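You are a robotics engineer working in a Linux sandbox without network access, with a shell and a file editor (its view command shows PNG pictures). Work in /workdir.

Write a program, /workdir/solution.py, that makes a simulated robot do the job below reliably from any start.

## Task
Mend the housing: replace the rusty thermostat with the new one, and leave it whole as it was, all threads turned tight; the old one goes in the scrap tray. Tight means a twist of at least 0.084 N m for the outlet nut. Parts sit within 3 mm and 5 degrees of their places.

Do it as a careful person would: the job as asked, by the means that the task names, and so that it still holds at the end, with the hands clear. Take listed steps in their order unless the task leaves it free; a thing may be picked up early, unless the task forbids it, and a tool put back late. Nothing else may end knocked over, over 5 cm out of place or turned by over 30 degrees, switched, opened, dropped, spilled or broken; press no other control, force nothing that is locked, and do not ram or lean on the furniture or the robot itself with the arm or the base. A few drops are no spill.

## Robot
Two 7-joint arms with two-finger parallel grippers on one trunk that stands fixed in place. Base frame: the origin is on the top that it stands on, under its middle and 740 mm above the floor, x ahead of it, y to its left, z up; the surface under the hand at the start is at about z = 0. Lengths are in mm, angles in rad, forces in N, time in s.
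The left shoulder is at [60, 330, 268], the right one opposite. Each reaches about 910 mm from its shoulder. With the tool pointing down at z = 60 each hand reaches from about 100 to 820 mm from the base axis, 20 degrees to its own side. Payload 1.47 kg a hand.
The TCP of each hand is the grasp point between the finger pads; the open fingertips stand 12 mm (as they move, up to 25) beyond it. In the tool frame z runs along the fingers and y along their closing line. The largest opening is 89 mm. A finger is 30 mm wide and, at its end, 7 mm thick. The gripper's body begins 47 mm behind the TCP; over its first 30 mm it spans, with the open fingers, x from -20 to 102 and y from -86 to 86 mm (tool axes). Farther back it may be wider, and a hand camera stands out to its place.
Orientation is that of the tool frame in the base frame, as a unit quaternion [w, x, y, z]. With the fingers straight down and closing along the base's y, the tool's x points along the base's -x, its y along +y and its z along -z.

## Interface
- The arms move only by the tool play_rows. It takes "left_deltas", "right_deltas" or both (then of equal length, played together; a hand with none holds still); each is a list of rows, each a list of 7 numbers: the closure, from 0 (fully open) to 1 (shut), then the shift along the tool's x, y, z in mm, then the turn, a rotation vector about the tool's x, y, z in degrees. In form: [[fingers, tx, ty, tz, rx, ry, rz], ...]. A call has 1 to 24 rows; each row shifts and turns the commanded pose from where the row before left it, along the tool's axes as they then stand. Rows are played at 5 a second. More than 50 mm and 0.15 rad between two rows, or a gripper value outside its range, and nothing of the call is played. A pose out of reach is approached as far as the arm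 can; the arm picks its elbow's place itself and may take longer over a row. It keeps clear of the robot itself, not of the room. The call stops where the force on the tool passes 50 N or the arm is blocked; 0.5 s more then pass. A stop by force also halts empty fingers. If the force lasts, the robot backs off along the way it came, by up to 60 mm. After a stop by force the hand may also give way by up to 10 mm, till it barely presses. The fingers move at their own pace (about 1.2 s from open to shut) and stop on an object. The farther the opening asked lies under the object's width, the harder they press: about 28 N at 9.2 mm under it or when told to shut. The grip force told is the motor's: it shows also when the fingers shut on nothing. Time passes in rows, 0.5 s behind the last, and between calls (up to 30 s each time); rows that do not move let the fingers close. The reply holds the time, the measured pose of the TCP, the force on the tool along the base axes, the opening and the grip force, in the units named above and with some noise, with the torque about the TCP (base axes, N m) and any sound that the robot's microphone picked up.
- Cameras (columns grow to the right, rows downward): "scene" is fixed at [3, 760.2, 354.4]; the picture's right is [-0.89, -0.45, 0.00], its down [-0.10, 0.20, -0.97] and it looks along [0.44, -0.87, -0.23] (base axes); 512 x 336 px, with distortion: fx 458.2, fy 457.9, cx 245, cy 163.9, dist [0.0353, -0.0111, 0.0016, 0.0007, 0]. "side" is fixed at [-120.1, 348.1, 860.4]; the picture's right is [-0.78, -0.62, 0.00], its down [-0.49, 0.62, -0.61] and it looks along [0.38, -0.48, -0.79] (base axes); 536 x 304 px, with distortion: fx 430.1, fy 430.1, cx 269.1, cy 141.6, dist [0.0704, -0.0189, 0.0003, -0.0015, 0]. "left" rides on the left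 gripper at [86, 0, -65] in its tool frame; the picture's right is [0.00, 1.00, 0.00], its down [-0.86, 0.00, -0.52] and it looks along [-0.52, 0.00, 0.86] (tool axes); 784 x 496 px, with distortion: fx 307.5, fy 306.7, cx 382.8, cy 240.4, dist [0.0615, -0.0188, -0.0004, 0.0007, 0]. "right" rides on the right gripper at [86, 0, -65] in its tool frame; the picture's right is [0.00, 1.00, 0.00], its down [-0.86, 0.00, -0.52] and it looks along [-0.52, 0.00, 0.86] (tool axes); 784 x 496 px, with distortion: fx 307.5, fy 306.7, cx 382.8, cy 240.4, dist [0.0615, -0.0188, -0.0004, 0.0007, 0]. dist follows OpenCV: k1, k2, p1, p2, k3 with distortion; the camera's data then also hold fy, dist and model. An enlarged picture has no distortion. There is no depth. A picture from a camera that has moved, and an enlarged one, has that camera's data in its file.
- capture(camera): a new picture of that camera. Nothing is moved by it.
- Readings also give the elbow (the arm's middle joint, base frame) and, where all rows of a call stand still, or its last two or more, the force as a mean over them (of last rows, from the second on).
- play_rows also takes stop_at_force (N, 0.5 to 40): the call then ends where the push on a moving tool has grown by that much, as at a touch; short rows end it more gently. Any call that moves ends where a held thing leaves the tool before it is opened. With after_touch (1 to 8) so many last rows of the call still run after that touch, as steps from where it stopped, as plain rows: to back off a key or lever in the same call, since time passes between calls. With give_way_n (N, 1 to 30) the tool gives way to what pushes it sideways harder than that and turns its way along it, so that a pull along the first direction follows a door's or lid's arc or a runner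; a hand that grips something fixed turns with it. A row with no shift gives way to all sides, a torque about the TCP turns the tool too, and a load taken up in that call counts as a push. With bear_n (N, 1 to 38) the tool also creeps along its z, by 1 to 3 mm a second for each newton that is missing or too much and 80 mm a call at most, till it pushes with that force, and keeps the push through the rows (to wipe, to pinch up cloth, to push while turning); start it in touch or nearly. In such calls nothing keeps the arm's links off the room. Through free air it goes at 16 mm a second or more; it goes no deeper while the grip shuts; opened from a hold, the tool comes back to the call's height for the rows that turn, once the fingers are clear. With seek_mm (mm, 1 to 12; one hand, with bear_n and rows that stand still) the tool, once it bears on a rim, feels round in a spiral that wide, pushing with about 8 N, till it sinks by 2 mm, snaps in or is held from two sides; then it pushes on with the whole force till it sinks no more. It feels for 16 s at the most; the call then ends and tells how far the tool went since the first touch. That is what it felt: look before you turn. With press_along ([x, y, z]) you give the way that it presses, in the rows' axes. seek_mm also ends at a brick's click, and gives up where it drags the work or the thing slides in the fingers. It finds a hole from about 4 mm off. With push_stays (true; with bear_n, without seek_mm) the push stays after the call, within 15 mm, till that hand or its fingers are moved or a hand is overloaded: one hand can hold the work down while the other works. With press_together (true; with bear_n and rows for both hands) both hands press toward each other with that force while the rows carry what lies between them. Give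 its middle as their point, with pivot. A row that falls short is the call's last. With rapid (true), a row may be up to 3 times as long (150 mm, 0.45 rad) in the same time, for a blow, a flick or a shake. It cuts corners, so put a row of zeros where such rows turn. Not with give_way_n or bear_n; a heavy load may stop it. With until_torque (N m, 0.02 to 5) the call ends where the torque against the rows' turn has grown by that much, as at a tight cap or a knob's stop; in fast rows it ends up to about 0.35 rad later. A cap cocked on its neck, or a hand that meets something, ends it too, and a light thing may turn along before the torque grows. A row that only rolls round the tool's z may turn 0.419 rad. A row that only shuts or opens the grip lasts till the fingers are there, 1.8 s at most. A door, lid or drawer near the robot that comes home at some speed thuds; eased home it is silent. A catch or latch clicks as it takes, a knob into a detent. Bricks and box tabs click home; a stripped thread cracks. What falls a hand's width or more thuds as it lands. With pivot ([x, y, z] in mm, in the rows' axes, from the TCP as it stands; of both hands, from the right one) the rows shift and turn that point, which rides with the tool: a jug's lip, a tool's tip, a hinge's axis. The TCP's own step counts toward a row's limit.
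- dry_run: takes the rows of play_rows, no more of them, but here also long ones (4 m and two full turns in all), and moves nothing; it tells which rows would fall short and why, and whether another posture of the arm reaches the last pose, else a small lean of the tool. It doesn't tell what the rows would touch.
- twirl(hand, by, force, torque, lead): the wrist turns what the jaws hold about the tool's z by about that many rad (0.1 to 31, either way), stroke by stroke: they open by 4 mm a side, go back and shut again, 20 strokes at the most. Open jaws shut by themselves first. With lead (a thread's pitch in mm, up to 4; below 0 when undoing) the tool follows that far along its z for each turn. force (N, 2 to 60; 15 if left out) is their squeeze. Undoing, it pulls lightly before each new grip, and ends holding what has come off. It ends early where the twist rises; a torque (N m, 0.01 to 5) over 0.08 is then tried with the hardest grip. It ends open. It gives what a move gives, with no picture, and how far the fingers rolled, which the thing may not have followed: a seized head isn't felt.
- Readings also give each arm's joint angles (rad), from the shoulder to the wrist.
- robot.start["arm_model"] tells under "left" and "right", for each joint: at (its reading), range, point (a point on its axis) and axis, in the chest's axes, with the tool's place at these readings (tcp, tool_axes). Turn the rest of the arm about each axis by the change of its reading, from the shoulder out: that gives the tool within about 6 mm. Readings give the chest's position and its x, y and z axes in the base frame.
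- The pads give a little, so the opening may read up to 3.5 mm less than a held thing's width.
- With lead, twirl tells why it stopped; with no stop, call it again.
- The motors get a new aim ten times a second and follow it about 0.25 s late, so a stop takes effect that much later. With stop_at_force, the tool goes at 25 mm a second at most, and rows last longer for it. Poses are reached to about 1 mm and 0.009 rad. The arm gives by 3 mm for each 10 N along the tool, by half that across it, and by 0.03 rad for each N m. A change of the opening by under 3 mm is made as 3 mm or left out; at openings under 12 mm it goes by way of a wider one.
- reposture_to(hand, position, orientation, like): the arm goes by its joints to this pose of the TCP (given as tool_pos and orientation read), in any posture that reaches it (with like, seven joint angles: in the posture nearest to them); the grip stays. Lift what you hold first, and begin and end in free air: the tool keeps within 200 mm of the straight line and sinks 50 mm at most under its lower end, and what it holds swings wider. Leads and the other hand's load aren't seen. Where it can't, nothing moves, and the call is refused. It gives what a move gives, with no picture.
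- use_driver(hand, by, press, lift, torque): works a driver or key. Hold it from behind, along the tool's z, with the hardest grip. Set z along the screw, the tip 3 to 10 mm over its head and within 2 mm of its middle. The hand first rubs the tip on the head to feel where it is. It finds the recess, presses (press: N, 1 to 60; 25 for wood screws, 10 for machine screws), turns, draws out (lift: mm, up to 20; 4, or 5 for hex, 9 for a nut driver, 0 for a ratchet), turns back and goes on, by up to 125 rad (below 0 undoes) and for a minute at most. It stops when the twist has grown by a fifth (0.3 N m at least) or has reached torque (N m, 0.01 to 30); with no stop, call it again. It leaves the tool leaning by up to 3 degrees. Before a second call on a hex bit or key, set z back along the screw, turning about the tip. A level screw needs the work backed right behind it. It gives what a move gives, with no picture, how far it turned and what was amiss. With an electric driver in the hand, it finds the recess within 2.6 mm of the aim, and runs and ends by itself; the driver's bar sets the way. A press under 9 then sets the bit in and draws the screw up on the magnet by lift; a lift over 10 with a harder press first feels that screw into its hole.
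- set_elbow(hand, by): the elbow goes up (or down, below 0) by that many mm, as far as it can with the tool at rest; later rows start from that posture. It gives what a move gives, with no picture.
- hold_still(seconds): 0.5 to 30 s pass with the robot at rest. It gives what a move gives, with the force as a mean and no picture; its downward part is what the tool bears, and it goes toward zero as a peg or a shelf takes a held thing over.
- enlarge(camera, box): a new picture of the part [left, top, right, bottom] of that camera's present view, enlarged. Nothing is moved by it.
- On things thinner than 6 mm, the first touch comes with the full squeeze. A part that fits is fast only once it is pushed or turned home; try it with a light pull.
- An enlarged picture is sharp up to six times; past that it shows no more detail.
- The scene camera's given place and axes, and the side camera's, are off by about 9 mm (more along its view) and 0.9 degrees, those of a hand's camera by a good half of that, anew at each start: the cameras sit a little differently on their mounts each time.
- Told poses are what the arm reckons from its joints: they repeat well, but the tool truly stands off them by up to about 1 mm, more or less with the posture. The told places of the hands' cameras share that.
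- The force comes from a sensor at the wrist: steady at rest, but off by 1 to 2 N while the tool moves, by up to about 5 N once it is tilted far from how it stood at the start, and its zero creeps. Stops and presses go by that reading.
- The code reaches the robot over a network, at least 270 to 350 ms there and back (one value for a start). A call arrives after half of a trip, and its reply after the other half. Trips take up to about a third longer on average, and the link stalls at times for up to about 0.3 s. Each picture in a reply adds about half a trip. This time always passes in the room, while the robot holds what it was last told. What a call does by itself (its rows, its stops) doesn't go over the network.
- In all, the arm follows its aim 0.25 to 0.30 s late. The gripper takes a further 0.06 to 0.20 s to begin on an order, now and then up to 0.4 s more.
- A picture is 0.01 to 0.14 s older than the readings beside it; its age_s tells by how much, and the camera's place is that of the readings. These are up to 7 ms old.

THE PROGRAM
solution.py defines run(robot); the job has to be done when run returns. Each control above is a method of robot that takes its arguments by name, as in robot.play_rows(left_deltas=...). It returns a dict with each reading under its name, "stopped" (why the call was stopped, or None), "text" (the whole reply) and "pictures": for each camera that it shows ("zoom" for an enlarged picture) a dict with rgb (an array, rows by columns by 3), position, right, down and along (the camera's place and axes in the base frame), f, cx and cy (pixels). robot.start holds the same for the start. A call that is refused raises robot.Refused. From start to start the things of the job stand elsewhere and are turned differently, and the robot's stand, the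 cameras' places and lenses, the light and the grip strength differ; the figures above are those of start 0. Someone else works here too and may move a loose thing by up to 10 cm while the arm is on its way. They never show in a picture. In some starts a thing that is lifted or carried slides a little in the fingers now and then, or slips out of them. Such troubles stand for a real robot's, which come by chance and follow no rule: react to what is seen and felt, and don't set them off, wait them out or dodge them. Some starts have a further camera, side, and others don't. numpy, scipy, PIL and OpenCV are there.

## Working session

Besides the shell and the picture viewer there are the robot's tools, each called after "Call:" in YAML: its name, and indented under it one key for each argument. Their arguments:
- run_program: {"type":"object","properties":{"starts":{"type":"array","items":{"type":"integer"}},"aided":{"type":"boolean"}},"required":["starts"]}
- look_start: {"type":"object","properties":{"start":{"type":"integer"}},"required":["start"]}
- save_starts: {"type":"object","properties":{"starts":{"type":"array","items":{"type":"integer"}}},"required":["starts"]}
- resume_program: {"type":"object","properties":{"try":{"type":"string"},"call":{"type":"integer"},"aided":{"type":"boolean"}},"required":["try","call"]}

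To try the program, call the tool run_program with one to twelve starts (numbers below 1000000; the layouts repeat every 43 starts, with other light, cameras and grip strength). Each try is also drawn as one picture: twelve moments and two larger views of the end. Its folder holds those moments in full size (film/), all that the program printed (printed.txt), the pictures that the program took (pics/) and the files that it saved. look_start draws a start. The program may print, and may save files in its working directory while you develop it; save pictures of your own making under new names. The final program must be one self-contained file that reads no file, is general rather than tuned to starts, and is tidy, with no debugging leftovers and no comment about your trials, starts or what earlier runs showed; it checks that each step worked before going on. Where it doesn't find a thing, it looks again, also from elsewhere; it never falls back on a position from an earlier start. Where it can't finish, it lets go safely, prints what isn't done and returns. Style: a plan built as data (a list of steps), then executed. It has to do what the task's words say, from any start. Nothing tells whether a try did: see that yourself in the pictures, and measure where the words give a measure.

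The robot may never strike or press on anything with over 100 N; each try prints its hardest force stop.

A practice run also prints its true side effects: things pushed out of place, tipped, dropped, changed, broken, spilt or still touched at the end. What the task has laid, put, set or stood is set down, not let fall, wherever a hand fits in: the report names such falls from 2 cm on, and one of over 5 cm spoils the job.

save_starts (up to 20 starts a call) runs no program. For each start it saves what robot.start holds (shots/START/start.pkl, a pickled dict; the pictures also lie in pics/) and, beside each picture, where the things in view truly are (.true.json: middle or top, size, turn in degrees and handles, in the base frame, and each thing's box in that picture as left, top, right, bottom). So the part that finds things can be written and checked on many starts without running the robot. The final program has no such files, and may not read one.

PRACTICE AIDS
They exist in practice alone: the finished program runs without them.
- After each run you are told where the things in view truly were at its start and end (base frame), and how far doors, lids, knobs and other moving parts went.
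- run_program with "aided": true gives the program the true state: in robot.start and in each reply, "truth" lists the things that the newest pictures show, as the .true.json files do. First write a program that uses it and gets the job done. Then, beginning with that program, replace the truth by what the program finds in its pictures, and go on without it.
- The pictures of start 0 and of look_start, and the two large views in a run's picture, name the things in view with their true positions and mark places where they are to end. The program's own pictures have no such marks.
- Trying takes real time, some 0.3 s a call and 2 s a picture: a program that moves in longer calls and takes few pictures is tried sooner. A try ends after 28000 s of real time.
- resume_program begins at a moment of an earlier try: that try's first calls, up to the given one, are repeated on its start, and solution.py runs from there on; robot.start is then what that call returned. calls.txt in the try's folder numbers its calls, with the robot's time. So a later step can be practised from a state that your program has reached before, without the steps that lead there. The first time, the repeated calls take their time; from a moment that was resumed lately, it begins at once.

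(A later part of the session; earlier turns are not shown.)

Call:
run_program:
  starts: [0,3,7,8,10,12,20,22,23,30,31,32]
  aided: true

```text
start 0: the program ran to its end; ended at 30 s after 11 calls; force stops 0; side effects: none; picture: runs/012_start0/film.png
truly, at the start (base frame, mm): new thermostat middle [312.0, 175.0, 21.0], turned -51.0 degrees; outlet gasket middle [218.0, 50.0, 64.0], turned -90.0 degrees; water outlet middle [246.0, 50.0, 102.0], turned -90.0 degrees; outlet nut middle [230.0, 99.0, 90.0], turned -90.0 degrees; outlet nut middle [230.0, 1.0, 90.0], turned -90.0 degrees; scrap tray top [260.0, -270.0, 4.0], turned -90.0 degrees; thermostat leaflet middle [511.0, 109.0, 133.0], turned -94.0 degrees; thermostat housing middle [226.0, 50.0, 49.0], turned -90.0 degrees; spares board middle [240.0, 340.0, 17.0], turned -90.0 degrees; scrap tray middle [260.0, -270.0, 15.0], turned -90.0 degrees
truly, at the end (base frame, mm): new thermostat middle [312.0, 175.0, 21.0], turned -51.0 degrees; outlet gasket middle [218.0, 50.0, 64.0], turned -90.0 degrees; water outlet middle [246.0, 50.0, 102.0], turned -90.0 degrees; outlet nut middle [230.0, 99.0, 90.0], turned -90.0 degrees; outlet nut middle [230.0, 1.0, 90.0], turned -90.0 degrees; scrap tray top [260.0, -270.0, 4.0], turned -90.0 degrees; thermostat housing middle [226.0, 50.0, 49.0], turned -90.0 degrees; thermostat leaflet middle [511.0, 109.0, 133.0], turned -94.0 degrees; spares board middle [240.0, 340.0, 17.0], turned -90.0 degrees; scrap tray middle [260.0, -270.0, 15.0], turned -90.0 degrees
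         fit model [206.7 13.0 14.3 y-153.3 t0.0] sup 0.13 moved [-0.    2.57  2.33]
           fit model [229.6 48.3 6.2 y-90.0 t0.1] sup 0.77 moved [ 0.02 -0.    0.03]
           fit new thermostat [311.5 173.3 6.0 y130.2 t0.1] sup 0.82 moved [-0.09 -0.07  0.06]
           fit new thermostat [312.7 178.5 -0.6 y128.9 t0.1] sup 0.64 moved [-1.32 -1.65  2.64]
           fit new thermostat [308.3 162.5 7.6 y111.4 t0.1] sup 0.31 moved [2.87 0.22 4.47]
           fit scrap tray [252.2 150.2 23.2 y73.0 t0.1] sup 0.11 moved [ 0.41 -0.26  4.21]
           fit scrap tray [291.0 248.1 -0.2 y66.1 t0.0] sup 0.11 moved [-0.12 -0.26 -1.76]
           fit scrap tray [296.8 112.6 -5.5 y28.4 t0.0] sup 0.10 moved [-0.71  0.33  1.79]
  28.9 #10 l move<travel<calibrate        [229.6 48.2 215.0 y-119.0 t0.0] told-cmd [ 0.14  0.11 -0.15] F [-0.2, -0.1, -0.4] Tz 0.01 w 88.8 q7 83 el [-145, 253, 470]
       #11 look err [ 0.3   0.06 -0.4  -0.13  0.05  0.12] <new thermostat [312.0, 175.0, 21.0] -51.0 0> <outlet gasket [218.0, 50.0, 64.0] -90.0 0> <water outlet [246.0, 50.0, 102.0] -90.0 0> <outlet nut [230.0, 99.0, 90.0] -90.0 0> <outlet nut [230.0, 1.0, 90.0] -90.0 0> <thermostat housing [226.0, 50.0, 49.0] -90.0 0>
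           fit model [231.8 48.2 6.2 y-90.1 t0.1] sup 0.71 moved [-0.01  0.01  0.02]
           fit model [233.0 49.0 8.9 y-76.5 t0.1] sup 0.19 moved [-0.83  0.17 -1.14]
           fit model [205.7 83.6 -3.4 y-26.9 t0.1] sup 0.12 moved [-0.81 -1.57 -0.47]
           fit model [231.8 48.2 6.2 y-90.1 t0.1] sup 0.71 moved [ 0.   -0.01  0.01]
           fit new thermostat [209.9 -343.9 0.0 y62.9 t0.0] sup 0.33 moved [-1.92  0.3   0.36]
           fit new thermostat [211.4 -205.3 -5.0 y0.3 t0.0] sup 0.21 moved [-1.25  0.64 -3.68]
           fit new thermostat [207.0 -223.5 5.2 y21.6 t0.0] sup 0.20 moved [ 0.37 -0.6   5.55]
           fit scrap tray [262.2 -275.0 8.2 y91.9 t0.1] sup 0.64 moved [ 1.97 -0.27  0.99]
           fit scrap tray [263.5 -270.1 10.8 y2.1 t0.1] sup 0.74 moved [-0.95  0.    0.52]
           fit scrap tray [261.7 -270.6 11.6 y-0.2 t0.1] sup 0.80 moved [-1.64  0.56  0.92]
done: calibrate the hand camera
MOUNT [ 4.01 -3.24  5.36] [ 0.03 -1.93  3.39] [230.8 49.0 0.0 y-93.9 t0.0] {'housing': ('[230.8 49.0 0.0 y-93.9 t0.0]', 0.83), 'new thermostat': ('[311.8 174.5 0.0 y133.0 t0.0]', 0.92), 'scrap tray': ('[263.5 -275.0 0.0 y-0.1 t0.0]', 0.98)}
=== STEP 3 take off the first nut after call 11 t 28.9 cpu 13
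STOPPED HERE 11
END 28.9 11 pics 5 cpu 12.588329236

start 3: the program ran to its end; ended at 33 s after 11 calls; force stops 0; side effects: none; picture: runs/012_start3/film.png
truly, at the start (base frame, mm): new thermostat middle [419.0, -10.0, 21.0], turned 159.0 degrees; outlet gasket middle [550.0, 18.0, 64.0], turned 0.0 degrees; water outlet middle [550.0, 46.0, 102.0], turned 0.0 degrees; outlet nut middle [501.0, 30.0, 90.0], turned 0.0 degrees; outlet nut middle [599.0, 30.0, 90.0], turned 0.0 degrees; scrap tray top [870.0, 60.0, 4.0], turned 0.0 degrees; thermostat leaflet middle [489.0, 309.0, 133.0], turned -10.0 degrees; thermostat housing middle [550.0, 26.0, 49.0], turned 0.0 degrees; spares board middle [260.0, 40.0, 17.0], turned 0.0 degrees
truly, at the end (base frame, mm): new thermostat middle [419.0, -10.0, 21.0], turned 159.0 degrees; outlet gasket middle [550.0, 18.0, 64.0], turned 0.0 degrees; water outlet middle [550.0, 46.0, 102.0], turned 0.0 degrees; outlet nut middle [501.0, 30.0, 90.0], turned 0.0 degrees; outlet nut middle [599.0, 30.0, 90.0], turned 0.0 degrees; scrap tray top [870.0, 60.0, 4.0], turned 0.0 degrees; thermostat housing middle [550.0, 26.0, 49.0], turned 0.0 degrees; thermostat leaflet middle [489.0, 309.0, 133.0], turned -10.0 degrees; spares board middle [260.0, 40.0, 17.0], turned 0.0 degrees; scrap tray middle [870.0, 60.0, 15.0], turned 0.0 degrees
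4 t0.2] sup 0.13 moved [ 1.18  0.58 -6.57]
           fit model [579.4 8.4 -4.7 y-57.5 t0.1] sup 0.16 moved [-1.1  -0.26 -2.85]
           fit model [551.2 29.4 8.5 y0.4 t0.2] sup 0.67 moved [ 0.    0.   -0.01]
           fit new thermostat [421.4 -10.3 9.3 y161.8 t0.1] sup 0.78 moved [0.29 0.19 0.41]
           fit new thermostat [421.6 -10.2 9.6 y71.8 t0.0] sup 0.62 moved [0.22 0.18 0.58]
           fit new thermostat [412.1 -15.0 -3.1 y158.8 t0.1] sup 0.45 moved [0.09 1.29 1.1 ]
           fit scrap tray [436.0 -92.2 -15.6 y74.5 t0.1] sup 0.11 moved [ 0.67  1.3  -8.45]
           fit scrap tray [364.6 43.0 -12.5 y-8.9 t0.0] sup 0.11 moved [ 0.94  0.23 -5.43]
           fit scrap tray [475.1 -48.5 4.2 y14.2 t0.1] sup 0.08 moved [-1.04  0.02  2.79]
  32.6 #10 r move<travel<calibrate        [551.3 29.4 215.0 y96.2 t0.0] told-cmd [-0.45  0.43 -0.21] F [0.2, -0.1, 0.4] Tz 0.01 w 88.8 q7 93 el [147, -98, 434]
       #11 look err [-0.51 -0.06 -0.02 -0.1  -0.17  0.03] <new thermostat [419.0, -10.0, 21.0] 159.0 0> <outlet gasket [550.0, 18.0, 64.0] 0.0 0> <water outlet [550.0, 46.0, 102.0] 0.0 0> <outlet nut [501.0, 30.0, 90.0] 0.0 0> <outlet nut [599.0, 30.0, 90.0] 0.0 0> <thermostat housing [550.0, 26.0, 49.0] 0.0 0>
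           fit model [549.4 29.3 8.0 y0.3 t0.1] sup 0.70 moved [ 0.01 -0.03  0.04]
           fit model [531.1 139.5 -4.9 y118.7 t0.2] sup 0.09 moved [ 0.14 -0.61 -0.68]
           fit model [575.1 121.8 -11.4 y152.6 t0.1] sup 0.08 moved [-1.21 -1.4  -5.14]
           fit model [549.4 29.3 8.0 y0.3 t0.1] sup 0.70 moved [ 0.    0.01 -0.  ]
           fit new thermostat [418.8 -11.4 8.0 y159.5 t0.1] sup 0.72 moved [ 0.07 -0.07  0.04]
           fit new thermostat [807.9 11.7 -1.7 y82.7 t0.0] sup 0.13 moved [-0.33 -0.18 -2.82]
           fit new thermostat [800.4 113.1 9.8 y4.8 t0.0] sup 0.22 moved [-0.3   0.3  -1.01]
           fit scrap tray [869.9 61.6 10.9 y0.5 t0.5] sup 0.92 moved [ 0.07 -0.02  0.21]
           fit scrap tray [865.4 75.4 -1.7 y14.0 t0.1] sup 0.24 moved [-0.82  0.45 -3.58]
           fit scrap tray [776.4 85.4 0.3 y66.8 t0.0] sup 0.06 moved [0.59 0.76 6.6 ]
done: calibrate the hand camera
MOUNT [-3.54 -4.24  7.11] [-0.1   0.86 -1.24] [550.2 29.7 0.0 y1.8 t0.0] {'housing': ('[550.2 29.7 0.0 y1.8 t0.0]', 0.74), 'new thermostat': ('[419.7 -6.5 0.0 y158.7 t0.0]', 0.91), 'scrap tray': ('[869.9 61.6 0.0 y0.5 t0.0]', 0.92)}
=== STEP 3 take off the first nut after call 11 t 32.6 cpu 14
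STOPPED HERE 11
END 32.6 11 pics 5 cpu 14.118410376

start 7: the program ran to its end; ended at 42 s after 12 calls; force stops 0; side effects: none; picture: runs/012_start7/film.png
truly, at the start (base frame, mm): new thermostat middle [231.0, 227.0, 21.0], turned -70.0 degrees; outlet gasket middle [550.0, 18.0, 64.0], turned 0.0 degrees; water outlet middle [550.0, 46.0, 102.0], turned 0.0 degrees; outlet nut middle [501.0, 30.0, 90.0], turned 0.0 degrees; outlet nut middle [599.0, 30.0, 90.0], turned 0.0 degrees; scrap tray top [870.0, 60.0, 4.0], turned 0.0 degrees; thermostat leaflet middle [660.0, 253.0, 133.0], turned 1.0 degrees; thermostat housing middle [550.0, 26.0, 49.0], turned 0.0 degrees; spares board middle [260.0, 40.0, 17.0], turned 0.0 degrees
truly, at the end (base frame, mm): new thermostat middle [231.0, 227.0, 21.0], turned -70.0 degrees; outlet gasket middle [550.0, 18.0, 64.0], turned 0.0 degrees; water outlet middle [550.0, 46.0, 102.0], turned 0.0 degrees; outlet nut middle [501.0, 30.0, 90.0], turned 0.0 degrees; outlet nut middle [599.0, 30.0, 90.0], turned 0.0 degrees; scrap tray top [870.0, 60.0, 4.0], turned 0.0 degrees; thermostat housing middle [550.0, 26.0, 49.0], turned 0.0 degrees; thermostat leaflet middle [660.0, 253.0, 133.0], turned 1.0 degrees; spares board middle [260.0, 40.0, 17.0], turned 0.0 degrees; scrap tray middle [870.0, 60.0, 15.0], turned 0.0 degrees
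0.89  0.09 -0.76]
           fit model [562.3 170.7 2.2 y148.9 t0.1] sup 0.17 moved [-1.37  1.4   4.05]
           fit model [550.8 25.3 -7.2 y-0.2 t0.2] sup 0.81 moved [ 0.01  0.01 -0.  ]
           fit new thermostat [231.4 223.3 -9.2 y110.3 t0.1] sup 0.80 moved [-0.18  0.08 -0.15]
           fit new thermostat [236.0 221.4 -6.2 y113.4 t0.2] sup 0.75 moved [-0.35  0.12 -0.25]
           fit new thermostat [216.4 191.8 -13.8 y62.3 t0.0] sup 0.14 moved [ 0.33 -0.24 -5.6 ]
           fit scrap tray [211.9 308.4 13.5 y64.7 t0.1] sup 0.13 moved [-0.23  0.27  4.08]
           fit scrap tray [252.3 304.5 -6.0 y25.9 t0.0] sup 0.22 moved [ 0.27  0.66 -0.16]
           fit scrap tray [166.7 270.4 -1.7 y22.3 t0.0] sup 0.08 moved [ 0.19 -0.04 -3.39]
  41.1 #11 r move<travel<calibrate        [550.8 25.3 215.0 y95.9 t0.0] told-cmd [-0.6   0.27  1.01] F [0.3, 0.0, 0.3] Tz 0.0 w 88.8 q7 113 el [186, -194, 501]
       #12 look err [-0.53 -0.11  0.53 -0.16 -0.05 -0.05] <new thermostat [231.0, 227.0, 21.0] -70.0 0> <outlet gasket [550.0, 18.0, 64.0] 0.0 0> <water outlet [550.0, 46.0, 102.0] 0.0 0> <outlet nut [501.0, 30.0, 90.0] 0.0 0> <outlet nut [599.0, 30.0, 90.0] 0.0 0> <thermostat housing [550.0, 26.0, 49.0] 0.0 0>
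           fit model [545.5 31.6 -7.6 y-0.1 t0.2] sup 0.81 moved [-0.03 -0.04 -0.02]
           fit model [579.0 157.2 12.0 y99.5 t0.1] sup 0.15 moved [2.7  0.23 0.21]
           fit model [602.8 137.3 4.4 y150.8 t0.1] sup 0.23 moved [-1.97  0.44  1.29]
           fit model [545.5 31.5 -7.6 y-0.1 t0.3] sup 0.81 moved [-0.01 -0.01 -0.02]
           fit new thermostat [784.4 8.8 -4.4 y91.7 t0.0] sup 0.20 moved [-0.28 -0.38 -3.98]
           fit new thermostat [235.3 222.9 -1.8 y109.7 t0.1] sup 0.70 moved [-0.06  0.12 -0.07]
           fit new thermostat [800.3 101.8 13.2 y134.0 t0.1] sup 0.32 moved [ 1.39 -1.35  4.09]
           fit scrap tray [865.8 60.8 -5.9 y-0.2 t0.2] sup 0.88 moved [-0.04 -0.02 -0.01]
           fit scrap tray [835.6 71.1 10.5 y15.1 t0.1] sup 0.23 moved [-0.19  1.06 -1.66]
           fit scrap tray [844.7 60.4 -4.9 y-0.3 t0.3] sup 0.47 moved [ 0.66  0.85 -0.95]
done: calibrate the hand camera
MOUNT [-2.12  0.94 -7.77] [-0.23 -0.61  0.87] [549.9 29.9 0.0 y-1.2 t0.0] {'housing': ('[549.9 29.9 0.0 y-1.2 t0.0]', 0.79), 'new thermostat': ('[228.9 221.7 0.0 y109.4 t0.0]', 0.91), 'scrap tray': ('[870.7 62.1 0.0 y-0.4 t0.0]', 0.97)}
=== STEP 3 take off the first nut after call 12 t 41.1 cpu 13
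STOPPED HERE 12
END 41.1 12 pics 5 cpu 13.415113827

start 8: the program ran to its end; ended at 30 s after 11 calls; force stops 0; side effects: none; picture: runs/012_start8/film.png
truly, at the start (base frame, mm): new thermostat middle [250.0, 198.0, 21.0], turned 170.0 degrees; outlet gasket middle [218.0, 50.0, 64.0], turned -90.0 degrees; water outlet middle [246.0, 50.0, 102.0], turned -90.0 degrees; outlet nut middle [230.0, 99.0, 90.0], turned -90.0 degrees; outlet nut middle [230.0, 1.0, 90.0], turned -90.0 degrees; scrap tray top [260.0, -270.0, 4.0], turned -90.0 degrees; thermostat leaflet middle [499.0, 1.0, 133.0], turned -89.0 degrees; spares board middle [240.0, 340.0, 17.0], turned -90.0 degrees; thermostat housing middle [226.0, 50.0, 49.0], turned -90.0 degrees; scrap tray middle [260.0, -270.0, 15.0], turned -90.0 degrees
truly, at the end (base frame, mm): new thermostat middle [250.0, 198.0, 21.0], turned 170.0 degrees; outlet gasket middle [218.0, 50.0, 64.0], turned -90.0 degrees; water outlet middle [246.0, 50.0, 102.0], turned -90.0 degrees; outlet nut middle [230.0, 99.0, 90.0], turned -90.0 degrees; outlet nut middle [230.0, 1.0, 90.0], turned -90.0 degrees; scrap tray top [260.0, -270.0, 4.0], turned -90.0 degrees; thermostat housing middle [226.0, 50.0, 49.0], turned -90.0 degrees; thermostat leaflet middle [499.0, 1.0, 133.0], turned -89.0 degrees; spares board middle [240.0, 340.0, 17.0], turned -90.0 degrees; scrap tray middle [260.0, -270.0, 15.0], turned -90.0 degrees
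           fit model [210.0 69.5 -7.0 y-42.8 t0.1] sup 0.13 moved [ 0.04  1.14 -0.1 ]
           fit model [231.4 51.0 1.0 y-90.0 t0.6] sup 0.75 moved [ 0.03  0.   -0.  ]
           fit new thermostat [251.7 196.9 3.3 y170.2 t0.2] sup 0.82 moved [ 0.01 -0.08  0.09]
           fit new thermostat [251.6 197.5 2.7 y170.1 t0.1] sup 0.84 moved [-0.05 -0.21  0.16]
           fit new thermostat [248.9 208.9 -10.9 y42.2 t0.0] sup 0.41 moved [ 0.82 -0.07  0.18]
           fit scrap tray [274.8 136.2 -6.2 y68.8 t0.0] sup 0.09 moved [1.1  0.69 1.6 ]
           fit scrap tray [228.1 277.4 0.1 y61.7 t0.0] sup 0.13 moved [0.73 0.24 2.38]
           fit scrap tray [314.0 244.0 11.9 y86.4 t0.1] sup 0.13 moved [-1.05 -0.12 -5.13]
  29.4 #10 l move<travel<calibrate        [231.5 51.0 215.0 y-118.5 t0.0] told-cmd [ 0.08  0.69 -0.29] F [0.2, 0.1, -0.6] Tz -0.01 w 89.0 q7 112 el [-26, 378, 549]
       #11 look err [ 0.07 -0.44 -0.34 -0.11  0.06 -0.07] <new thermostat [250.0, 198.0, 21.0] 170.0 0> <outlet gasket [218.0, 50.0, 64.0] -90.0 0> <water outlet [246.0, 50.0, 102.0] -90.0 0> <outlet nut [230.0, 99.0, 90.0] -90.0 0> <outlet nut [230.0, 1.0, 90.0] -90.0 0> <thermostat housing [226.0, 50.0, 49.0] -90.0 0>
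           fit model [227.3 48.7 1.1 y-90.1 t0.4] sup 0.71 moved [-0.03  0.07 -0.08]
           fit model [218.1 59.2 -7.6 y-86.6 t0.1] sup 0.16 moved [-0.18 -0.63 -3.18]
           fit model [208.5 73.0 -9.4 y-28.4 t0.2] sup 0.11 moved [ 1.03 -1.98  0.14]
           fit model [227.3 48.7 1.1 y-90.1 t0.5] sup 0.71 moved [-0.01  0.01 -0.02]
           fit new thermostat [203.9 -333.9 -3.9 y18.7 t0.0] sup 0.32 moved [ 0.19 -0.09  0.61]
           fit new thermostat [214.5 -197.5 -1.7 y0.6 t0.0] sup 0.17 moved [-1.52 -0.03  4.36]
           fit new thermostat [255.6 -196.4 -0.1 y156.4 t0.0] sup 0.20 moved [ 0.52 -0.13  0.64]
           fit scrap tray [233.4 -270.1 0.8 y41.8 t0.1] sup 0.13 moved [-0.23  0.65 -5.2 ]
           fit scrap tray [253.2 -253.3 -7.4 y89.8 t0.0] sup 0.41 moved [-1.39  0.08 -0.45]
           fit scrap tray [254.8 -277.0 -2.5 y89.7 t0.2] sup 0.94 moved [ 5.37 -1.18 -4.74]
done: calibrate the hand camera
MOUNT [-1.65 -3.05 -0.08] [-0.27  1.   -0.77] [229.9 48.7 0.0 y-88.9 t0.0] {'housing': ('[229.9 48.7 0.0 y-88.9 t0.0]', 0.79), 'new thermostat': ('[250.2 192.4 0.0 y170.7 t0.0]', 0.94), 'scrap tray': ('[263.8 -281.3 0.0 y0.1 t0.0]', 0.99)}
=== STEP 3 take off the first nut after call 11 t 29.4 cpu 13
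STOPPED HERE 11
END 29.4 11 pics 5 cpu 12.681454865

start 10: the program ran to its end; ended at 42 s after 13 calls; force stops 0; side effects: none; picture: runs/012_start10/film.png
truly, at the start (base frame, mm): new thermostat middle [348.0, 63.0, 21.0], turned -158.0 degrees; outlet gasket middle [500.0, 18.0, 64.0], turned 0.0 degrees; water outlet middle [500.0, 46.0, 102.0], turned 0.0 degrees; outlet nut middle [451.0, 30.0, 90.0], turned 0.0 degrees; outlet nut middle [549.0, 30.0, 90.0], turned 0.0 degrees; scrap tray top [820.0, 60.0, 4.0], turned 0.0 degrees; thermostat leaflet middle [502.0, 293.0, 133.0], turned -10.0 degrees; thermostat housing middle [500.0, 26.0, 49.0], turned 0.0 degrees; spares board middle [210.0, 40.0, 17.0], turned 0.0 degrees
truly, at the end (base frame, mm): new thermostat middle [348.0, 63.0, 21.0], turned -158.0 degrees; outlet gasket middle [500.0, 18.0, 64.0], turned 0.0 degrees; water outlet middle [500.0, 46.0, 102.0], turned 0.0 degrees; outlet nut middle [451.0, 30.0, 90.0], turned 0.0 degrees; outlet nut middle [549.0, 30.0, 90.0], turned 0.0 degrees; scrap tray top [820.0, 60.0, 4.0], turned 0.0 degrees; thermostat housing middle [500.0, 26.0, 49.0], turned 0.0 degrees; thermostat leaflet middle [502.0, 293.0, 133.0], turned -10.0 degrees; spares board middle [210.0, 40.0, 17.0], turned 0.0 degrees; scrap tray middle [820.0, 60.0, 15.0], turned 0.0 degrees
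4 y-60.3 t0.1] sup 0.15 moved [ 3.15  0.95 -6.63]
           fit model [492.4 29.1 -8.6 y-0.1 t0.7] sup 0.72 moved [-0.02  0.03  0.01]
           fit new thermostat [344.4 62.3 -3.1 y20.2 t0.1] sup 0.87 moved [-0.12 -0.02 -0.1 ]
           fit new thermostat [344.9 62.3 -2.7 y20.2 t0.1] sup 0.87 moved [-0.29 -0.03 -0.01]
           fit new thermostat [343.5 62.2 -4.1 y105.3 t0.1] sup 0.56 moved [ 0.23 -0.11  0.05]
           fit scrap tray [260.3 64.7 -6.8 y43.9 t0.1] sup 0.14 moved [-0.15 -0.23  2.27]
           fit scrap tray [289.0 117.7 -3.9 y-7.2 t0.1] sup 0.12 moved [ 0.32 -0.43 -1.08]
           fit scrap tray [328.2 -11.0 -5.9 y38.7 t0.1] sup 0.17 moved [-0.02  0.63 -3.8 ]
  41.5 #12 r move<travel<calibrate        [492.5 29.1 215.0 y99.7 t0.0] told-cmd [ 0.56 -0.36  0.26] F [-0.1, 0.2, 0.0] Tz -0.02 w 88.8 q7 86 el [82, -77, 425] hardest press of base, trunk or arm so far: 60 N stops so far: 1
       #13 look err [ 0.3  -0.38  0.4   0.12 -0.19 -0.03] <new thermostat [348.0, 63.0, 21.0] -158.0 0> <outlet gasket [500.0, 18.0, 64.0] 0.0 0> <water outlet [500.0, 46.0, 102.0] 0.0 0> <outlet nut [451.0, 30.0, 90.0] 0.0 0> <outlet nut [549.0, 30.0, 90.0] 0.0 0> <thermostat housing [500.0, 26.0, 49.0] 0.0 0>
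           fit model [502.7 35.6 -8.8 y-0.2 t0.5] sup 0.75 moved [0.1  0.01 0.06]
           fit model [556.4 108.1 -9.4 y111.1 t0.2] sup 0.11 moved [ 0.29 -1.65 -9.53]
           fit model [452.0 155.6 19.9 y-177.6 t0.2] sup 0.18 moved [-0.92  1.19  0.85]
           fit model [502.7 35.6 -8.8 y-0.2 t0.5] sup 0.75 moved [0.01 0.01 0.  ]
           fit new thermostat [350.0 69.5 -12.2 y22.6 t0.1] sup 0.82 moved [-0.24  0.22 -0.47]
           fit new thermostat [754.2 10.3 -5.6 y143.8 t0.1] sup 0.17 moved [-0.67  2.45  0.26]
           fit new thermostat [768.0 115.1 -3.5 y90.1 t0.1] sup 0.35 moved [ 0.39 -0.29  0.73]
           fit scrap tray [803.0 63.4 -5.2 y-0.3 t0.1] sup 0.44 moved [ 0.11 -0.03 -0.08]
           fit scrap tray [757.2 64.3 -3.5 y90.7 t0.1] sup 0.15 moved [0.14 0.74 4.56]
           fit scrap tray [822.8 64.6 -3.3 y89.8 t0.5] sup 0.91 moved [0.27 0.13 0.05]
done: calibrate the hand camera
MOUNT [  3.86   0.07 -10.27] [-0.   -0.43  1.98] [499.6 29.5 0.0 y-2.1 t0.0] {'housing': ('[499.6 29.5 0.0 y-2.1 t0.0]', 0.71), 'new thermostat': ('[350.5 52.0 0.0 y21.9 t0.0]', 0.93), 'scrap tray': ('[822.8 64.6 0.0 y89.8 t0.0]', 0.91)}
=== STEP 3 take off the first nut after call 13 t 41.5 cpu 13
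STOPPED HERE 13
END 41.5 13 pics 5 cpu 13.420623972

start 12: the program ran to its end; ended at 52 s after 14 calls; force stops 0; side effects: none; picture: runs/012_start12/film.png
truly, at the start (base frame, mm): new thermostat middle [340.0, 107.0, 21.0], turned 100.0 degrees; outlet gasket middle [500.0, 18.0, 64.0], turned 0.0 degrees; water outlet middle [500.0, 46.0, 102.0], turned 0.0 degrees; outlet nut middle [451.0, 30.0, 90.0], turned 0.0 degrees; outlet nut middle [549.0, 30.0, 90.0], turned 0.0 degrees; scrap tray top [820.0, 60.0, 4.0], turned 0.0 degrees; thermostat leaflet middle [480.0, 331.0, 133.0], turned 1.0 degrees; spares board middle [210.0, 40.0, 17.0], turned 0.0 degrees; thermostat housing middle [500.0, 26.0, 49.0], turned 0.0 degrees
truly, at the end (base frame, mm): new thermostat middle [340.0, 107.0, 21.0], turned 100.0 degrees; outlet gasket middle [500.0, 18.0, 64.0], turned 0.0 degrees; water outlet middle [500.0, 46.0, 102.0], turned 0.0 degrees; outlet nut middle [451.0, 30.0, 90.0], turned 0.0 degrees; outlet nut middle [549.0, 30.0, 90.0], turned 0.0 degrees; scrap tray top [820.0, 60.0, 4.0], turned 0.0 degrees; thermostat housing middle [500.0, 26.0, 49.0], turned 0.0 degrees; thermostat leaflet middle [480.0, 331.0, 133.0], turned 1.0 degrees; spares board middle [210.0, 40.0, 17.0], turned 0.0 degrees; scrap tray middle [820.0, 60.0, 15.0], turned 0.0 degrees
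0.1] sup 0.09 moved [ 1.42  1.88 -2.73]
           fit model [477.9 37.7 -7.1 y-100.8 t0.2] sup 0.13 moved [-0.77 -0.95  0.81]
           fit model [501.1 32.9 6.3 y-0.1 t0.5] sup 0.78 moved [-0.01 -0.    0.01]
           fit new thermostat [341.2 110.3 6.8 y100.0 t0.2] sup 0.83 moved [ 0.23 -0.03  0.27]
           fit new thermostat [341.0 109.7 -13.2 y79.0 t0.0] sup 0.42 moved [-0.1  -0.07  0.2 ]
           fit new thermostat [329.5 112.5 -7.5 y72.4 t0.0] sup 0.41 moved [ 0.41 -1.13 -2.25]
           fit scrap tray [284.0 53.5 -8.8 y102.5 t0.2] sup 0.13 moved [-0.08 -1.12 -6.05]
           fit scrap tray [355.0 63.2 -7.0 y-3.9 t0.1] sup 0.13 moved [-0.02 -1.55 -0.72]
           fit scrap tray [265.5 129.9 17.6 y31.6 t0.0] sup 0.12 moved [-0.84 -0.85  5.23]
  51.0 #13 r move<travel<calibrate        [501.0 32.9 215.0 y99.4 t0.0] told-cmd [0.14 0.32 0.45] F [0.0, 0.0, 0.3] Tz 0.0 w 88.8 q7 107 el [136, -180, 513]
       #14 look err [-0.13 -0.59  0.16  0.   -0.06  0.31] <new thermostat [340.0, 107.0, 21.0] 100.0 0> <outlet gasket [500.0, 18.0, 64.0] 0.0 0> <water outlet [500.0, 46.0, 102.0] 0.0 0> <outlet nut [451.0, 30.0, 90.0] 0.0 0> <outlet nut [549.0, 30.0, 90.0] 0.0 0> <thermostat housing [500.0, 26.0, 49.0] 0.0 0>
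           fit model [501.2 29.2 6.5 y-0.2 t0.8] sup 0.79 moved [-0.01  0.08  0.11]
           fit model [512.3 32.2 -2.3 y-13.4 t0.1] sup 0.17 moved [-1.22  1.9  -2.59]
           fit model [481.7 1.8 5.9 y40.3 t0.2] sup 0.11 moved [-1.38  2.42 -2.33]
           fit model [501.2 29.2 6.5 y-0.2 t0.8] sup 0.79 moved [0.   0.03 0.  ]
           fit new thermostat [340.7 106.7 6.5 y99.7 t0.0] sup 0.83 moved [ 0.06 -0.07  0.11]
           fit new thermostat [764.1 7.3 -5.6 y125.2 t0.0] sup 0.15 moved [-0.04  1.7   2.06]
           fit new thermostat [758.5 116.6 0.6 y38.7 t0.1] sup 0.22 moved [-1.26  1.34 -2.61]
           fit scrap tray [799.2 58.5 7.2 y1.7 t0.1] sup 0.30 moved [ 1.57 -1.79  0.77]
           fit scrap tray [764.6 57.9 6.6 y93.5 t0.0] sup 0.18 moved [-0.05 -0.1  -2.22]
           fit scrap tray [830.8 86.5 2.8 y61.1 t0.1] sup 0.12 moved [-0.51  0.87 -0.03]
done: calibrate the hand camera
MOUNT [1.28 1.41 7.32] [ 0.64 -0.19  0.42] [500.0 30.8 0.0 y-0.7 t0.0] {'housing': ('[500.0 30.8 0.0 y-0.7 t0.0]', 0.77), 'new thermostat': ('[340.1 106.4 0.0 y98.3 t0.0]', 0.94), 'scrap tray': ('[818.6 61.5 0.0 y-0.3 t0.0]', 0.92)}
=== STEP 3 take off the first nut after call 14 t 51.0 cpu 14
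STOPPED HERE 14
END 51.0 14 pics 5 cpu 14.331431281

start 20: the program ran to its end; ended at 34 s after 12 calls; force stops 0; side effects: none; picture: runs/012_start20/film.png
truly, at the start (base frame, mm): new thermostat middle [461.0, -125.0, 22.0], turned 21.0 degrees; outlet gasket middle [550.0, 18.0, 64.0], turned 0.0 degrees; water outlet middle [550.0, 46.0, 102.0], turned 0.0 degrees; outlet nut middle [501.0, 30.0, 90.0], turned 0.0 degrees; outlet nut middle [599.0, 30.0, 90.0], turned 0.0 degrees; scrap tray top [870.0, 60.0, 4.0], turned 0.0 degrees; spares board middle [365.0, -90.0, 17.0], turned -1.0 degrees; thermostat leaflet middle [660.0, 304.0, 133.0], turned 10.0 degrees; thermostat housing middle [550.0, 26.0, 49.0], turned 0.0 degrees
truly, at the end (base frame, mm): new thermostat middle [461.0, -125.0, 22.0], turned 21.0 degrees; outlet gasket middle [550.0, 18.0, 64.0], turned 0.0 degrees; water outlet middle [550.0, 46.0, 102.0], turned 0.0 degrees; outlet nut middle [501.0, 30.0, 90.0], turned 0.0 degrees; outlet nut middle [599.0, 30.0, 90.0], turned 0.0 degrees; scrap tray top [870.0, 60.0, 4.0], turned 0.0 degrees; thermostat housing middle [550.0, 26.0, 49.0], turned 0.0 degrees; spares board middle [365.0, -90.0, 17.0], turned -1.0 degrees; thermostat leaflet middle [660.0, 304.0, 133.0], turned 10.0 degrees; scrap tray middle [870.0, 60.0, 15.0], turned 0.0 degrees
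0.03]
           fit model [588.8 5.8 -6.7 y-63.1 t0.1] sup 0.14 moved [ 2.27  1.31 -2.06]
           fit model [545.4 25.6 -10.7 y-0.8 t0.1] sup 0.72 moved [0.   0.01 0.01]
           fit new thermostat [458.2 -127.8 -8.3 y152.5 t0.1] sup 0.42 moved [-0.01 -0.16 -0.35]
           fit new thermostat [470.7 -115.7 10.5 y18.5 t0.1] sup 0.31 moved [-1.5   0.4   7.97]
           fit new thermostat [456.3 -129.9 -11.3 y156.6 t0.1] sup 0.43 moved [-0.05 -0.03 -0.25]
           fit scrap tray [511.4 -191.9 -10.9 y85.4 t0.0] sup 0.10 moved [ 0.35  0.03 -2.62]
           fit scrap tray [432.3 -192.0 14.7 y24.9 t0.0] sup 0.13 moved [ 1.37 -0.67 -6.26]
           fit scrap tray [527.9 -168.8 -6.3 y15.1 t0.0] sup 0.08 moved [ 1.21 -0.28 -5.92]
  33.0 #11 r move<travel<calibrate        [545.4 25.6 215.0 y96.3 t0.0] told-cmd [-0.33  0.54  0.75] F [0.3, 0.1, 0.2] Tz -0.01 w 88.8 q7 98 el [147, -127, 467] hardest press of base, trunk or arm so far: 50 N stops so far: 1
       #12 look err [-0.36  0.72  0.43  0.13 -0.14  0.14] <new thermostat [461.0, -125.0, 22.0] 21.0 64> <outlet gasket [550.0, 18.0, 64.0] 0.0 0> <water outlet [550.0, 46.0, 102.0] 0.0 0> <outlet nut [501.0, 30.0, 90.0] 0.0 0> <outlet nut [599.0, 30.0, 90.0] 0.0 0> <thermostat housing [550.0, 26.0, 49.0] 0.0 0>
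           fit model [549.4 35.6 -10.4 y-0.8 t0.1] sup 0.75 moved [0.01 0.   0.04]
           fit model [596.0 168.7 7.1 y159.1 t0.1] sup 0.21 moved [-2.17 -0.09  0.69]
           fit model [535.7 40.7 -11.5 y-13.6 t0.1] sup 0.16 moved [ 1.68  0.3  -5.91]
           fit model [549.4 35.6 -10.4 y-0.8 t0.1] sup 0.75 moved [0.01 0.01 0.01]
           fit new thermostat [790.3 4.6 2.0 y98.2 t0.0] sup 0.16 moved [-0.43 -0.   -2.89]
           fit new thermostat [811.3 108.5 -1.1 y164.8 t0.1] sup 0.31 moved [-0.77 -0.08 -5.3 ]
           fit new thermostat [844.8 112.2 -6.6 y162.6 t0.0] sup 0.22 moved [-0.61  0.3  -4.72]
           fit scrap tray [870.9 61.9 -8.4 y-0.8 t0.2] sup 0.88 moved [-2.01  0.36  2.56]
           fit scrap tray [847.7 61.1 -8.4 y1.8 t0.1] sup 0.29 moved [-0.08  0.95 -3.03]
           fit scrap tray [778.7 66.5 -18.5 y91.1 t0.0] sup 0.10 moved [-0.83 -1.19 -7.76]
done: calibrate the hand camera
MOUNT [ -4.21   0.23 -12.3 ] [ 0.03  1.15 -1.6 ] [550.3 29.4 0.0 y1.1 t0.0] {'housing': ('[550.3 29.4 0.0 y1.1 t0.0]', 0.77), 'scrap tray': ('[870.9 61.9 0.0 y-0.8 t0.0]', 0.88)}
=== STEP 3 take off the first nut after call 12 t 33.0 cpu 13
STOPPED HERE 12
END 33.0 12 pics 5 cpu 13.296096549

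start 22: the program ran to its end; ended at 33 s after 11 calls; force stops 0; side effects: none; picture: runs/012_start22/film.png
truly, at the start (base frame, mm): new thermostat middle [248.0, 257.0, 21.0], turned -79.0 degrees; outlet gasket middle [550.0, 18.0, 64.0], turned 0.0 degrees; water outlet middle [550.0, 46.0, 102.0], turned 0.0 degrees; outlet nut middle [501.0, 30.0, 90.0], turned 0.0 degrees; outlet nut middle [599.0, 30.0, 90.0], turned 0.0 degrees; scrap tray top [870.0, 60.0, 4.0], turned 0.0 degrees; thermostat leaflet middle [521.0, 279.0, 133.0], turned -8.0 degrees; spares board middle [260.0, 40.0, 17.0], turned 0.0 degrees; thermostat housing middle [550.0, 26.0, 49.0], turned 0.0 degrees
truly, at the end (base frame, mm): new thermostat middle [248.0, 257.0, 21.0], turned -79.0 degrees; outlet gasket middle [550.0, 18.0, 64.0], turned 0.0 degrees; water outlet middle [550.0, 46.0, 102.0], turned 0.0 degrees; outlet nut middle [501.0, 30.0, 90.0], turned 0.0 degrees; outlet nut middle [599.0, 30.0, 90.0], turned 0.0 degrees; scrap tray top [870.0, 60.0, 4.0], turned 0.0 degrees; thermostat housing middle [550.0, 26.0, 49.0], turned 0.0 degrees; thermostat leaflet middle [521.0, 279.0, 133.0], turned -8.0 degrees; spares board middle [260.0, 40.0, 17.0], turned 0.0 degrees; scrap tray middle [870.0, 60.0, 15.0], turned 0.0 degrees
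y-44.4 t0.1] sup 0.06 moved [-0.64  0.12 -2.4 ]
           fit model [548.4 38.6 6.5 y-3.5 t0.0] sup 0.14 moved [2.   0.91 0.46]
           fit model [559.2 30.7 1.9 y0.4 t0.3] sup 0.69 moved [-0.    0.01  0.01]
           fit new thermostat [249.1 258.7 -1.9 y100.7 t0.0] sup 0.60 moved [0.03 0.01 0.  ]
           fit new thermostat [251.4 250.5 -2.1 y85.4 t0.0] sup 0.23 moved [-0.02  0.1   0.26]
           fit new thermostat [254.2 256.6 1.6 y100.4 t0.0] sup 0.57 moved [-0.11  0.06 -0.08]
           fit scrap tray [212.6 336.7 6.5 y56.9 t0.0] sup 0.19 moved [0.09 0.32 0.44]
           fit scrap tray [469.7 -274.7 -0.4 y79.6 t0.0] sup 0.34 moved [ 0.01  0.13 -1.37]
           fit scrap tray [436.1 -318.6 -0.2 y41.0 t0.0] sup 0.09 moved [ 0.47 -0.09 -0.72]
  32.1 #10 r move<travel<calibrate        [559.2 30.7 215.0 y95.9 t0.1] told-cmd [ 0.03 -0.06  0.3 ] F [0.1, -0.1, 0.4] Tz -0.01 w 88.8 q7 125 el [229, -238, 495]
       #11 look err [ 0.18 -0.31 -0.03 -0.1  -0.11 -0.03] <new thermostat [248.0, 257.0, 21.0] -79.0 0> <outlet gasket [550.0, 18.0, 64.0] 0.0 0> <water outlet [550.0, 46.0, 102.0] 0.0 0> <outlet nut [501.0, 30.0, 90.0] 0.0 0> <outlet nut [599.0, 30.0, 90.0] 0.0 0> <thermostat housing [550.0, 26.0, 49.0] 0.0 0>
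           fit model [545.1 22.8 1.3 y0.3 t0.2] sup 0.70 moved [0.03 0.   0.05]
           fit model [608.9 165.5 -11.4 y34.3 t0.2] sup 0.16 moved [ 1.   -0.68 -3.34]
           fit model [581.2 130.2 -4.5 y147.8 t0.1] sup 0.09 moved [-1.06 -0.62 -6.27]
           fit model [545.1 22.8 1.3 y0.3 t0.3] sup 0.69 moved [0.01 0.01 0.02]
           fit new thermostat [800.0 5.2 -7.8 y86.4 t0.0] sup 0.13 moved [0.54 0.22 4.11]
           fit new thermostat [809.4 107.1 3.1 y160.4 t0.0] sup 0.26 moved [ 0.93 -0.73  2.65]
           fit new thermostat [861.2 120.7 -16.5 y2.6 t0.1] sup 0.24 moved [-1.45  2.   -3.7 ]
           fit scrap tray [865.9 55.1 3.6 y0.3 t0.4] sup 0.88 moved [-2.12  0.24  2.86]
           fit scrap tray [864.6 54.7 4.7 y0.7 t0.1] sup 0.78 moved [ 2.99 -4.55 -0.12]
           fit scrap tray [843.8 70.9 -6.5 y26.0 t0.0] sup 0.13 moved [0.78 0.12 2.08]
done: calibrate the hand camera
MOUNT [-4.01  5.78  5.03] [ 0.11 -0.76  1.7 ] [549.8 30.7 0.0 y-1.5 t0.0] {'housing': ('[549.8 30.7 0.0 y-1.5 t0.0]', 0.72), 'new thermostat': ('[255.5 253.8 0.0 y99.9 t0.0]', 0.98), 'scrap tray': ('[865.9 55.1 0.0 y0.3 t0.0]', 0.88)}
=== STEP 3 take off the first nut after call 11 t 32.1 cpu 13
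STOPPED HERE 11
END 32.1 11 pics 5 cpu 13.284811257

start 23: the program ran to its end; ended at 33 s after 11 calls; force stops 0; side effects: none; picture: runs/012_start23/film.png
truly, at the start (base frame, mm): new thermostat middle [300.0, 83.0, 21.0], turned 117.0 degrees; outlet gasket middle [450.0, 18.0, 64.0], turned 0.0 degrees; water outlet middle [450.0, 46.0, 102.0], turned 0.0 degrees; outlet nut middle [401.0, 30.0, 90.0], turned 0.0 degrees; outlet nut middle [499.0, 30.0, 90.0], turned 0.0 degrees; scrap tray top [770.0, 60.0, 4.0], turned 0.0 degrees; thermostat leaflet middle [386.0, 307.0, 133.0], turned -4.0 degrees; thermostat housing middle [450.0, 26.0, 49.0], turned 0.0 degrees; spares board middle [160.0, 40.0, 17.0], turned 0.0 degrees
truly, at the end (base frame, mm): new thermostat middle [300.0, 83.0, 21.0], turned 117.0 degrees; outlet gasket middle [450.0, 18.0, 64.0], turned 0.0 degrees; water outlet middle [450.0, 46.0, 102.0], turned 0.0 degrees; outlet nut middle [401.0, 30.0, 90.0], turned 0.0 degrees; outlet nut middle [499.0, 30.0, 90.0], turned 0.0 degrees; scrap tray top [770.0, 60.0, 4.0], turned 0.0 degrees; thermostat housing middle [450.0, 26.0, 49.0], turned 0.0 degrees; thermostat leaflet middle [386.0, 307.0, 133.0], turned -4.0 degrees; spares board middle [160.0, 40.0, 17.0], turned 0.0 degrees; scrap tray middle [770.0, 60.0, 15.0], turned 0.0 degrees
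.2] sup 0.22 moved [-0.89  0.76 -0.03]
           fit model [467.6 15.9 -11.3 y-61.8 t0.2] sup 0.14 moved [-0.63 -0.85 -5.34]
           fit model [441.3 35.8 0.7 y-0.4 t0.7] sup 0.80 moved [-0.02  0.01  0.01]
           fit new thermostat [293.5 90.0 3.6 y115.5 t0.1] sup 0.84 moved [ 0.02 -0.05  0.06]
           fit new thermostat [295.3 88.7 -13.5 y146.5 t0.0] sup 0.40 moved [-0.15  0.27 -0.08]
           fit new thermostat [293.6 90.0 3.9 y64.1 t0.1] sup 0.65 moved [-0.01  0.01 -0.04]
           fit scrap tray [325.0 115.7 8.7 y78.5 t0.1] sup 0.06 moved [-0.52  0.71  3.07]
           fit scrap tray [320.1 87.9 6.6 y41.9 t0.1] sup 0.11 moved [ 0.65  0.09 -5.03]
           fit scrap tray [229.8 48.0 8.8 y83.5 t0.1] sup 0.18 moved [-0.12  2.67  5.83]
  32.0 #10 r move<travel<calibrate        [441.3 35.8 215.0 y103.8 t0.1] told-cmd [-0.55 -0.71 -0.45] F [-0.2, 0.1, -0.6] Tz -0.01 w 88.8 q7 90 el [42, -116, 473]
       #11 look err [-0.64 -0.45  0.24  0.06 -0.07  0.15] <new thermostat [300.0, 83.0, 21.0] 117.0 0> <outlet gasket [450.0, 18.0, 64.0] 0.0 0> <water outlet [450.0, 46.0, 102.0] 0.0 0> <outlet nut [401.0, 30.0, 90.0] 0.0 0> <outlet nut [499.0, 30.0, 90.0] 0.0 0> <thermostat housing [450.0, 26.0, 49.0] 0.0 0>
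           fit model [459.1 35.2 0.6 y-0.5 t0.6] sup 0.79 moved [0.06 0.04 0.07]
           fit model [467.0 172.0 -7.3 y111.6 t0.2] sup 0.14 moved [ 3.37 -0.07 -2.74]
           fit model [490.5 149.3 -9.2 y161.8 t0.1] sup 0.10 moved [ 3.53 -0.02 -1.18]
           fit model [459.1 35.2 0.6 y-0.5 t0.6] sup 0.79 moved [0.01 0.01 0.01]
           fit new thermostat [309.5 89.6 -0.9 y117.3 t0.1] sup 0.89 moved [-0.05  0.1  -0.19]
           fit new thermostat [732.4 120.6 -7.3 y139.0 t0.1] sup 0.25 moved [-0.49  0.29 -3.52]
           fit new thermostat [712.9 104.0 2.4 y69.0 t0.1] sup 0.22 moved [0.01 0.48 2.74]
           fit scrap tray [688.5 70.7 -16.1 y96.5 t0.1] sup 0.06 moved [-0.45 -0.17 -6.76]
           fit scrap tray [781.9 64.7 2.8 y89.2 t0.1] sup 0.92 moved [0.14 0.19 0.06]
           fit scrap tray [767.4 91.2 17.4 y91.1 t0.2] sup 0.30 moved [-0.28  0.08 -1.69]
done: calibrate the hand camera
MOUNT [ 6.7  -1.72 -0.84] [0.19 0.68 0.01] [450.1 30.1 0.0 y-0.1 t0.0] {'housing': ('[450.1 30.1 0.0 y-0.1 t0.0]', 0.77), 'new thermostat': ('[303.7 70.0 0.0 y115.2 t0.0]', 0.95), 'scrap tray': ('[781.9 64.7 0.0 y89.2 t0.0]', 0.92)}
=== STEP 3 take off the first nut after call 11 t 32.0 cpu 13
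STOPPED HERE 11
END 32.0 11 pics 5 cpu 13.443522257

start 30: the program ran to its end; ended at 30 s after 11 calls; force stops 0; side effects: none; picture: runs/012_start30/film.png
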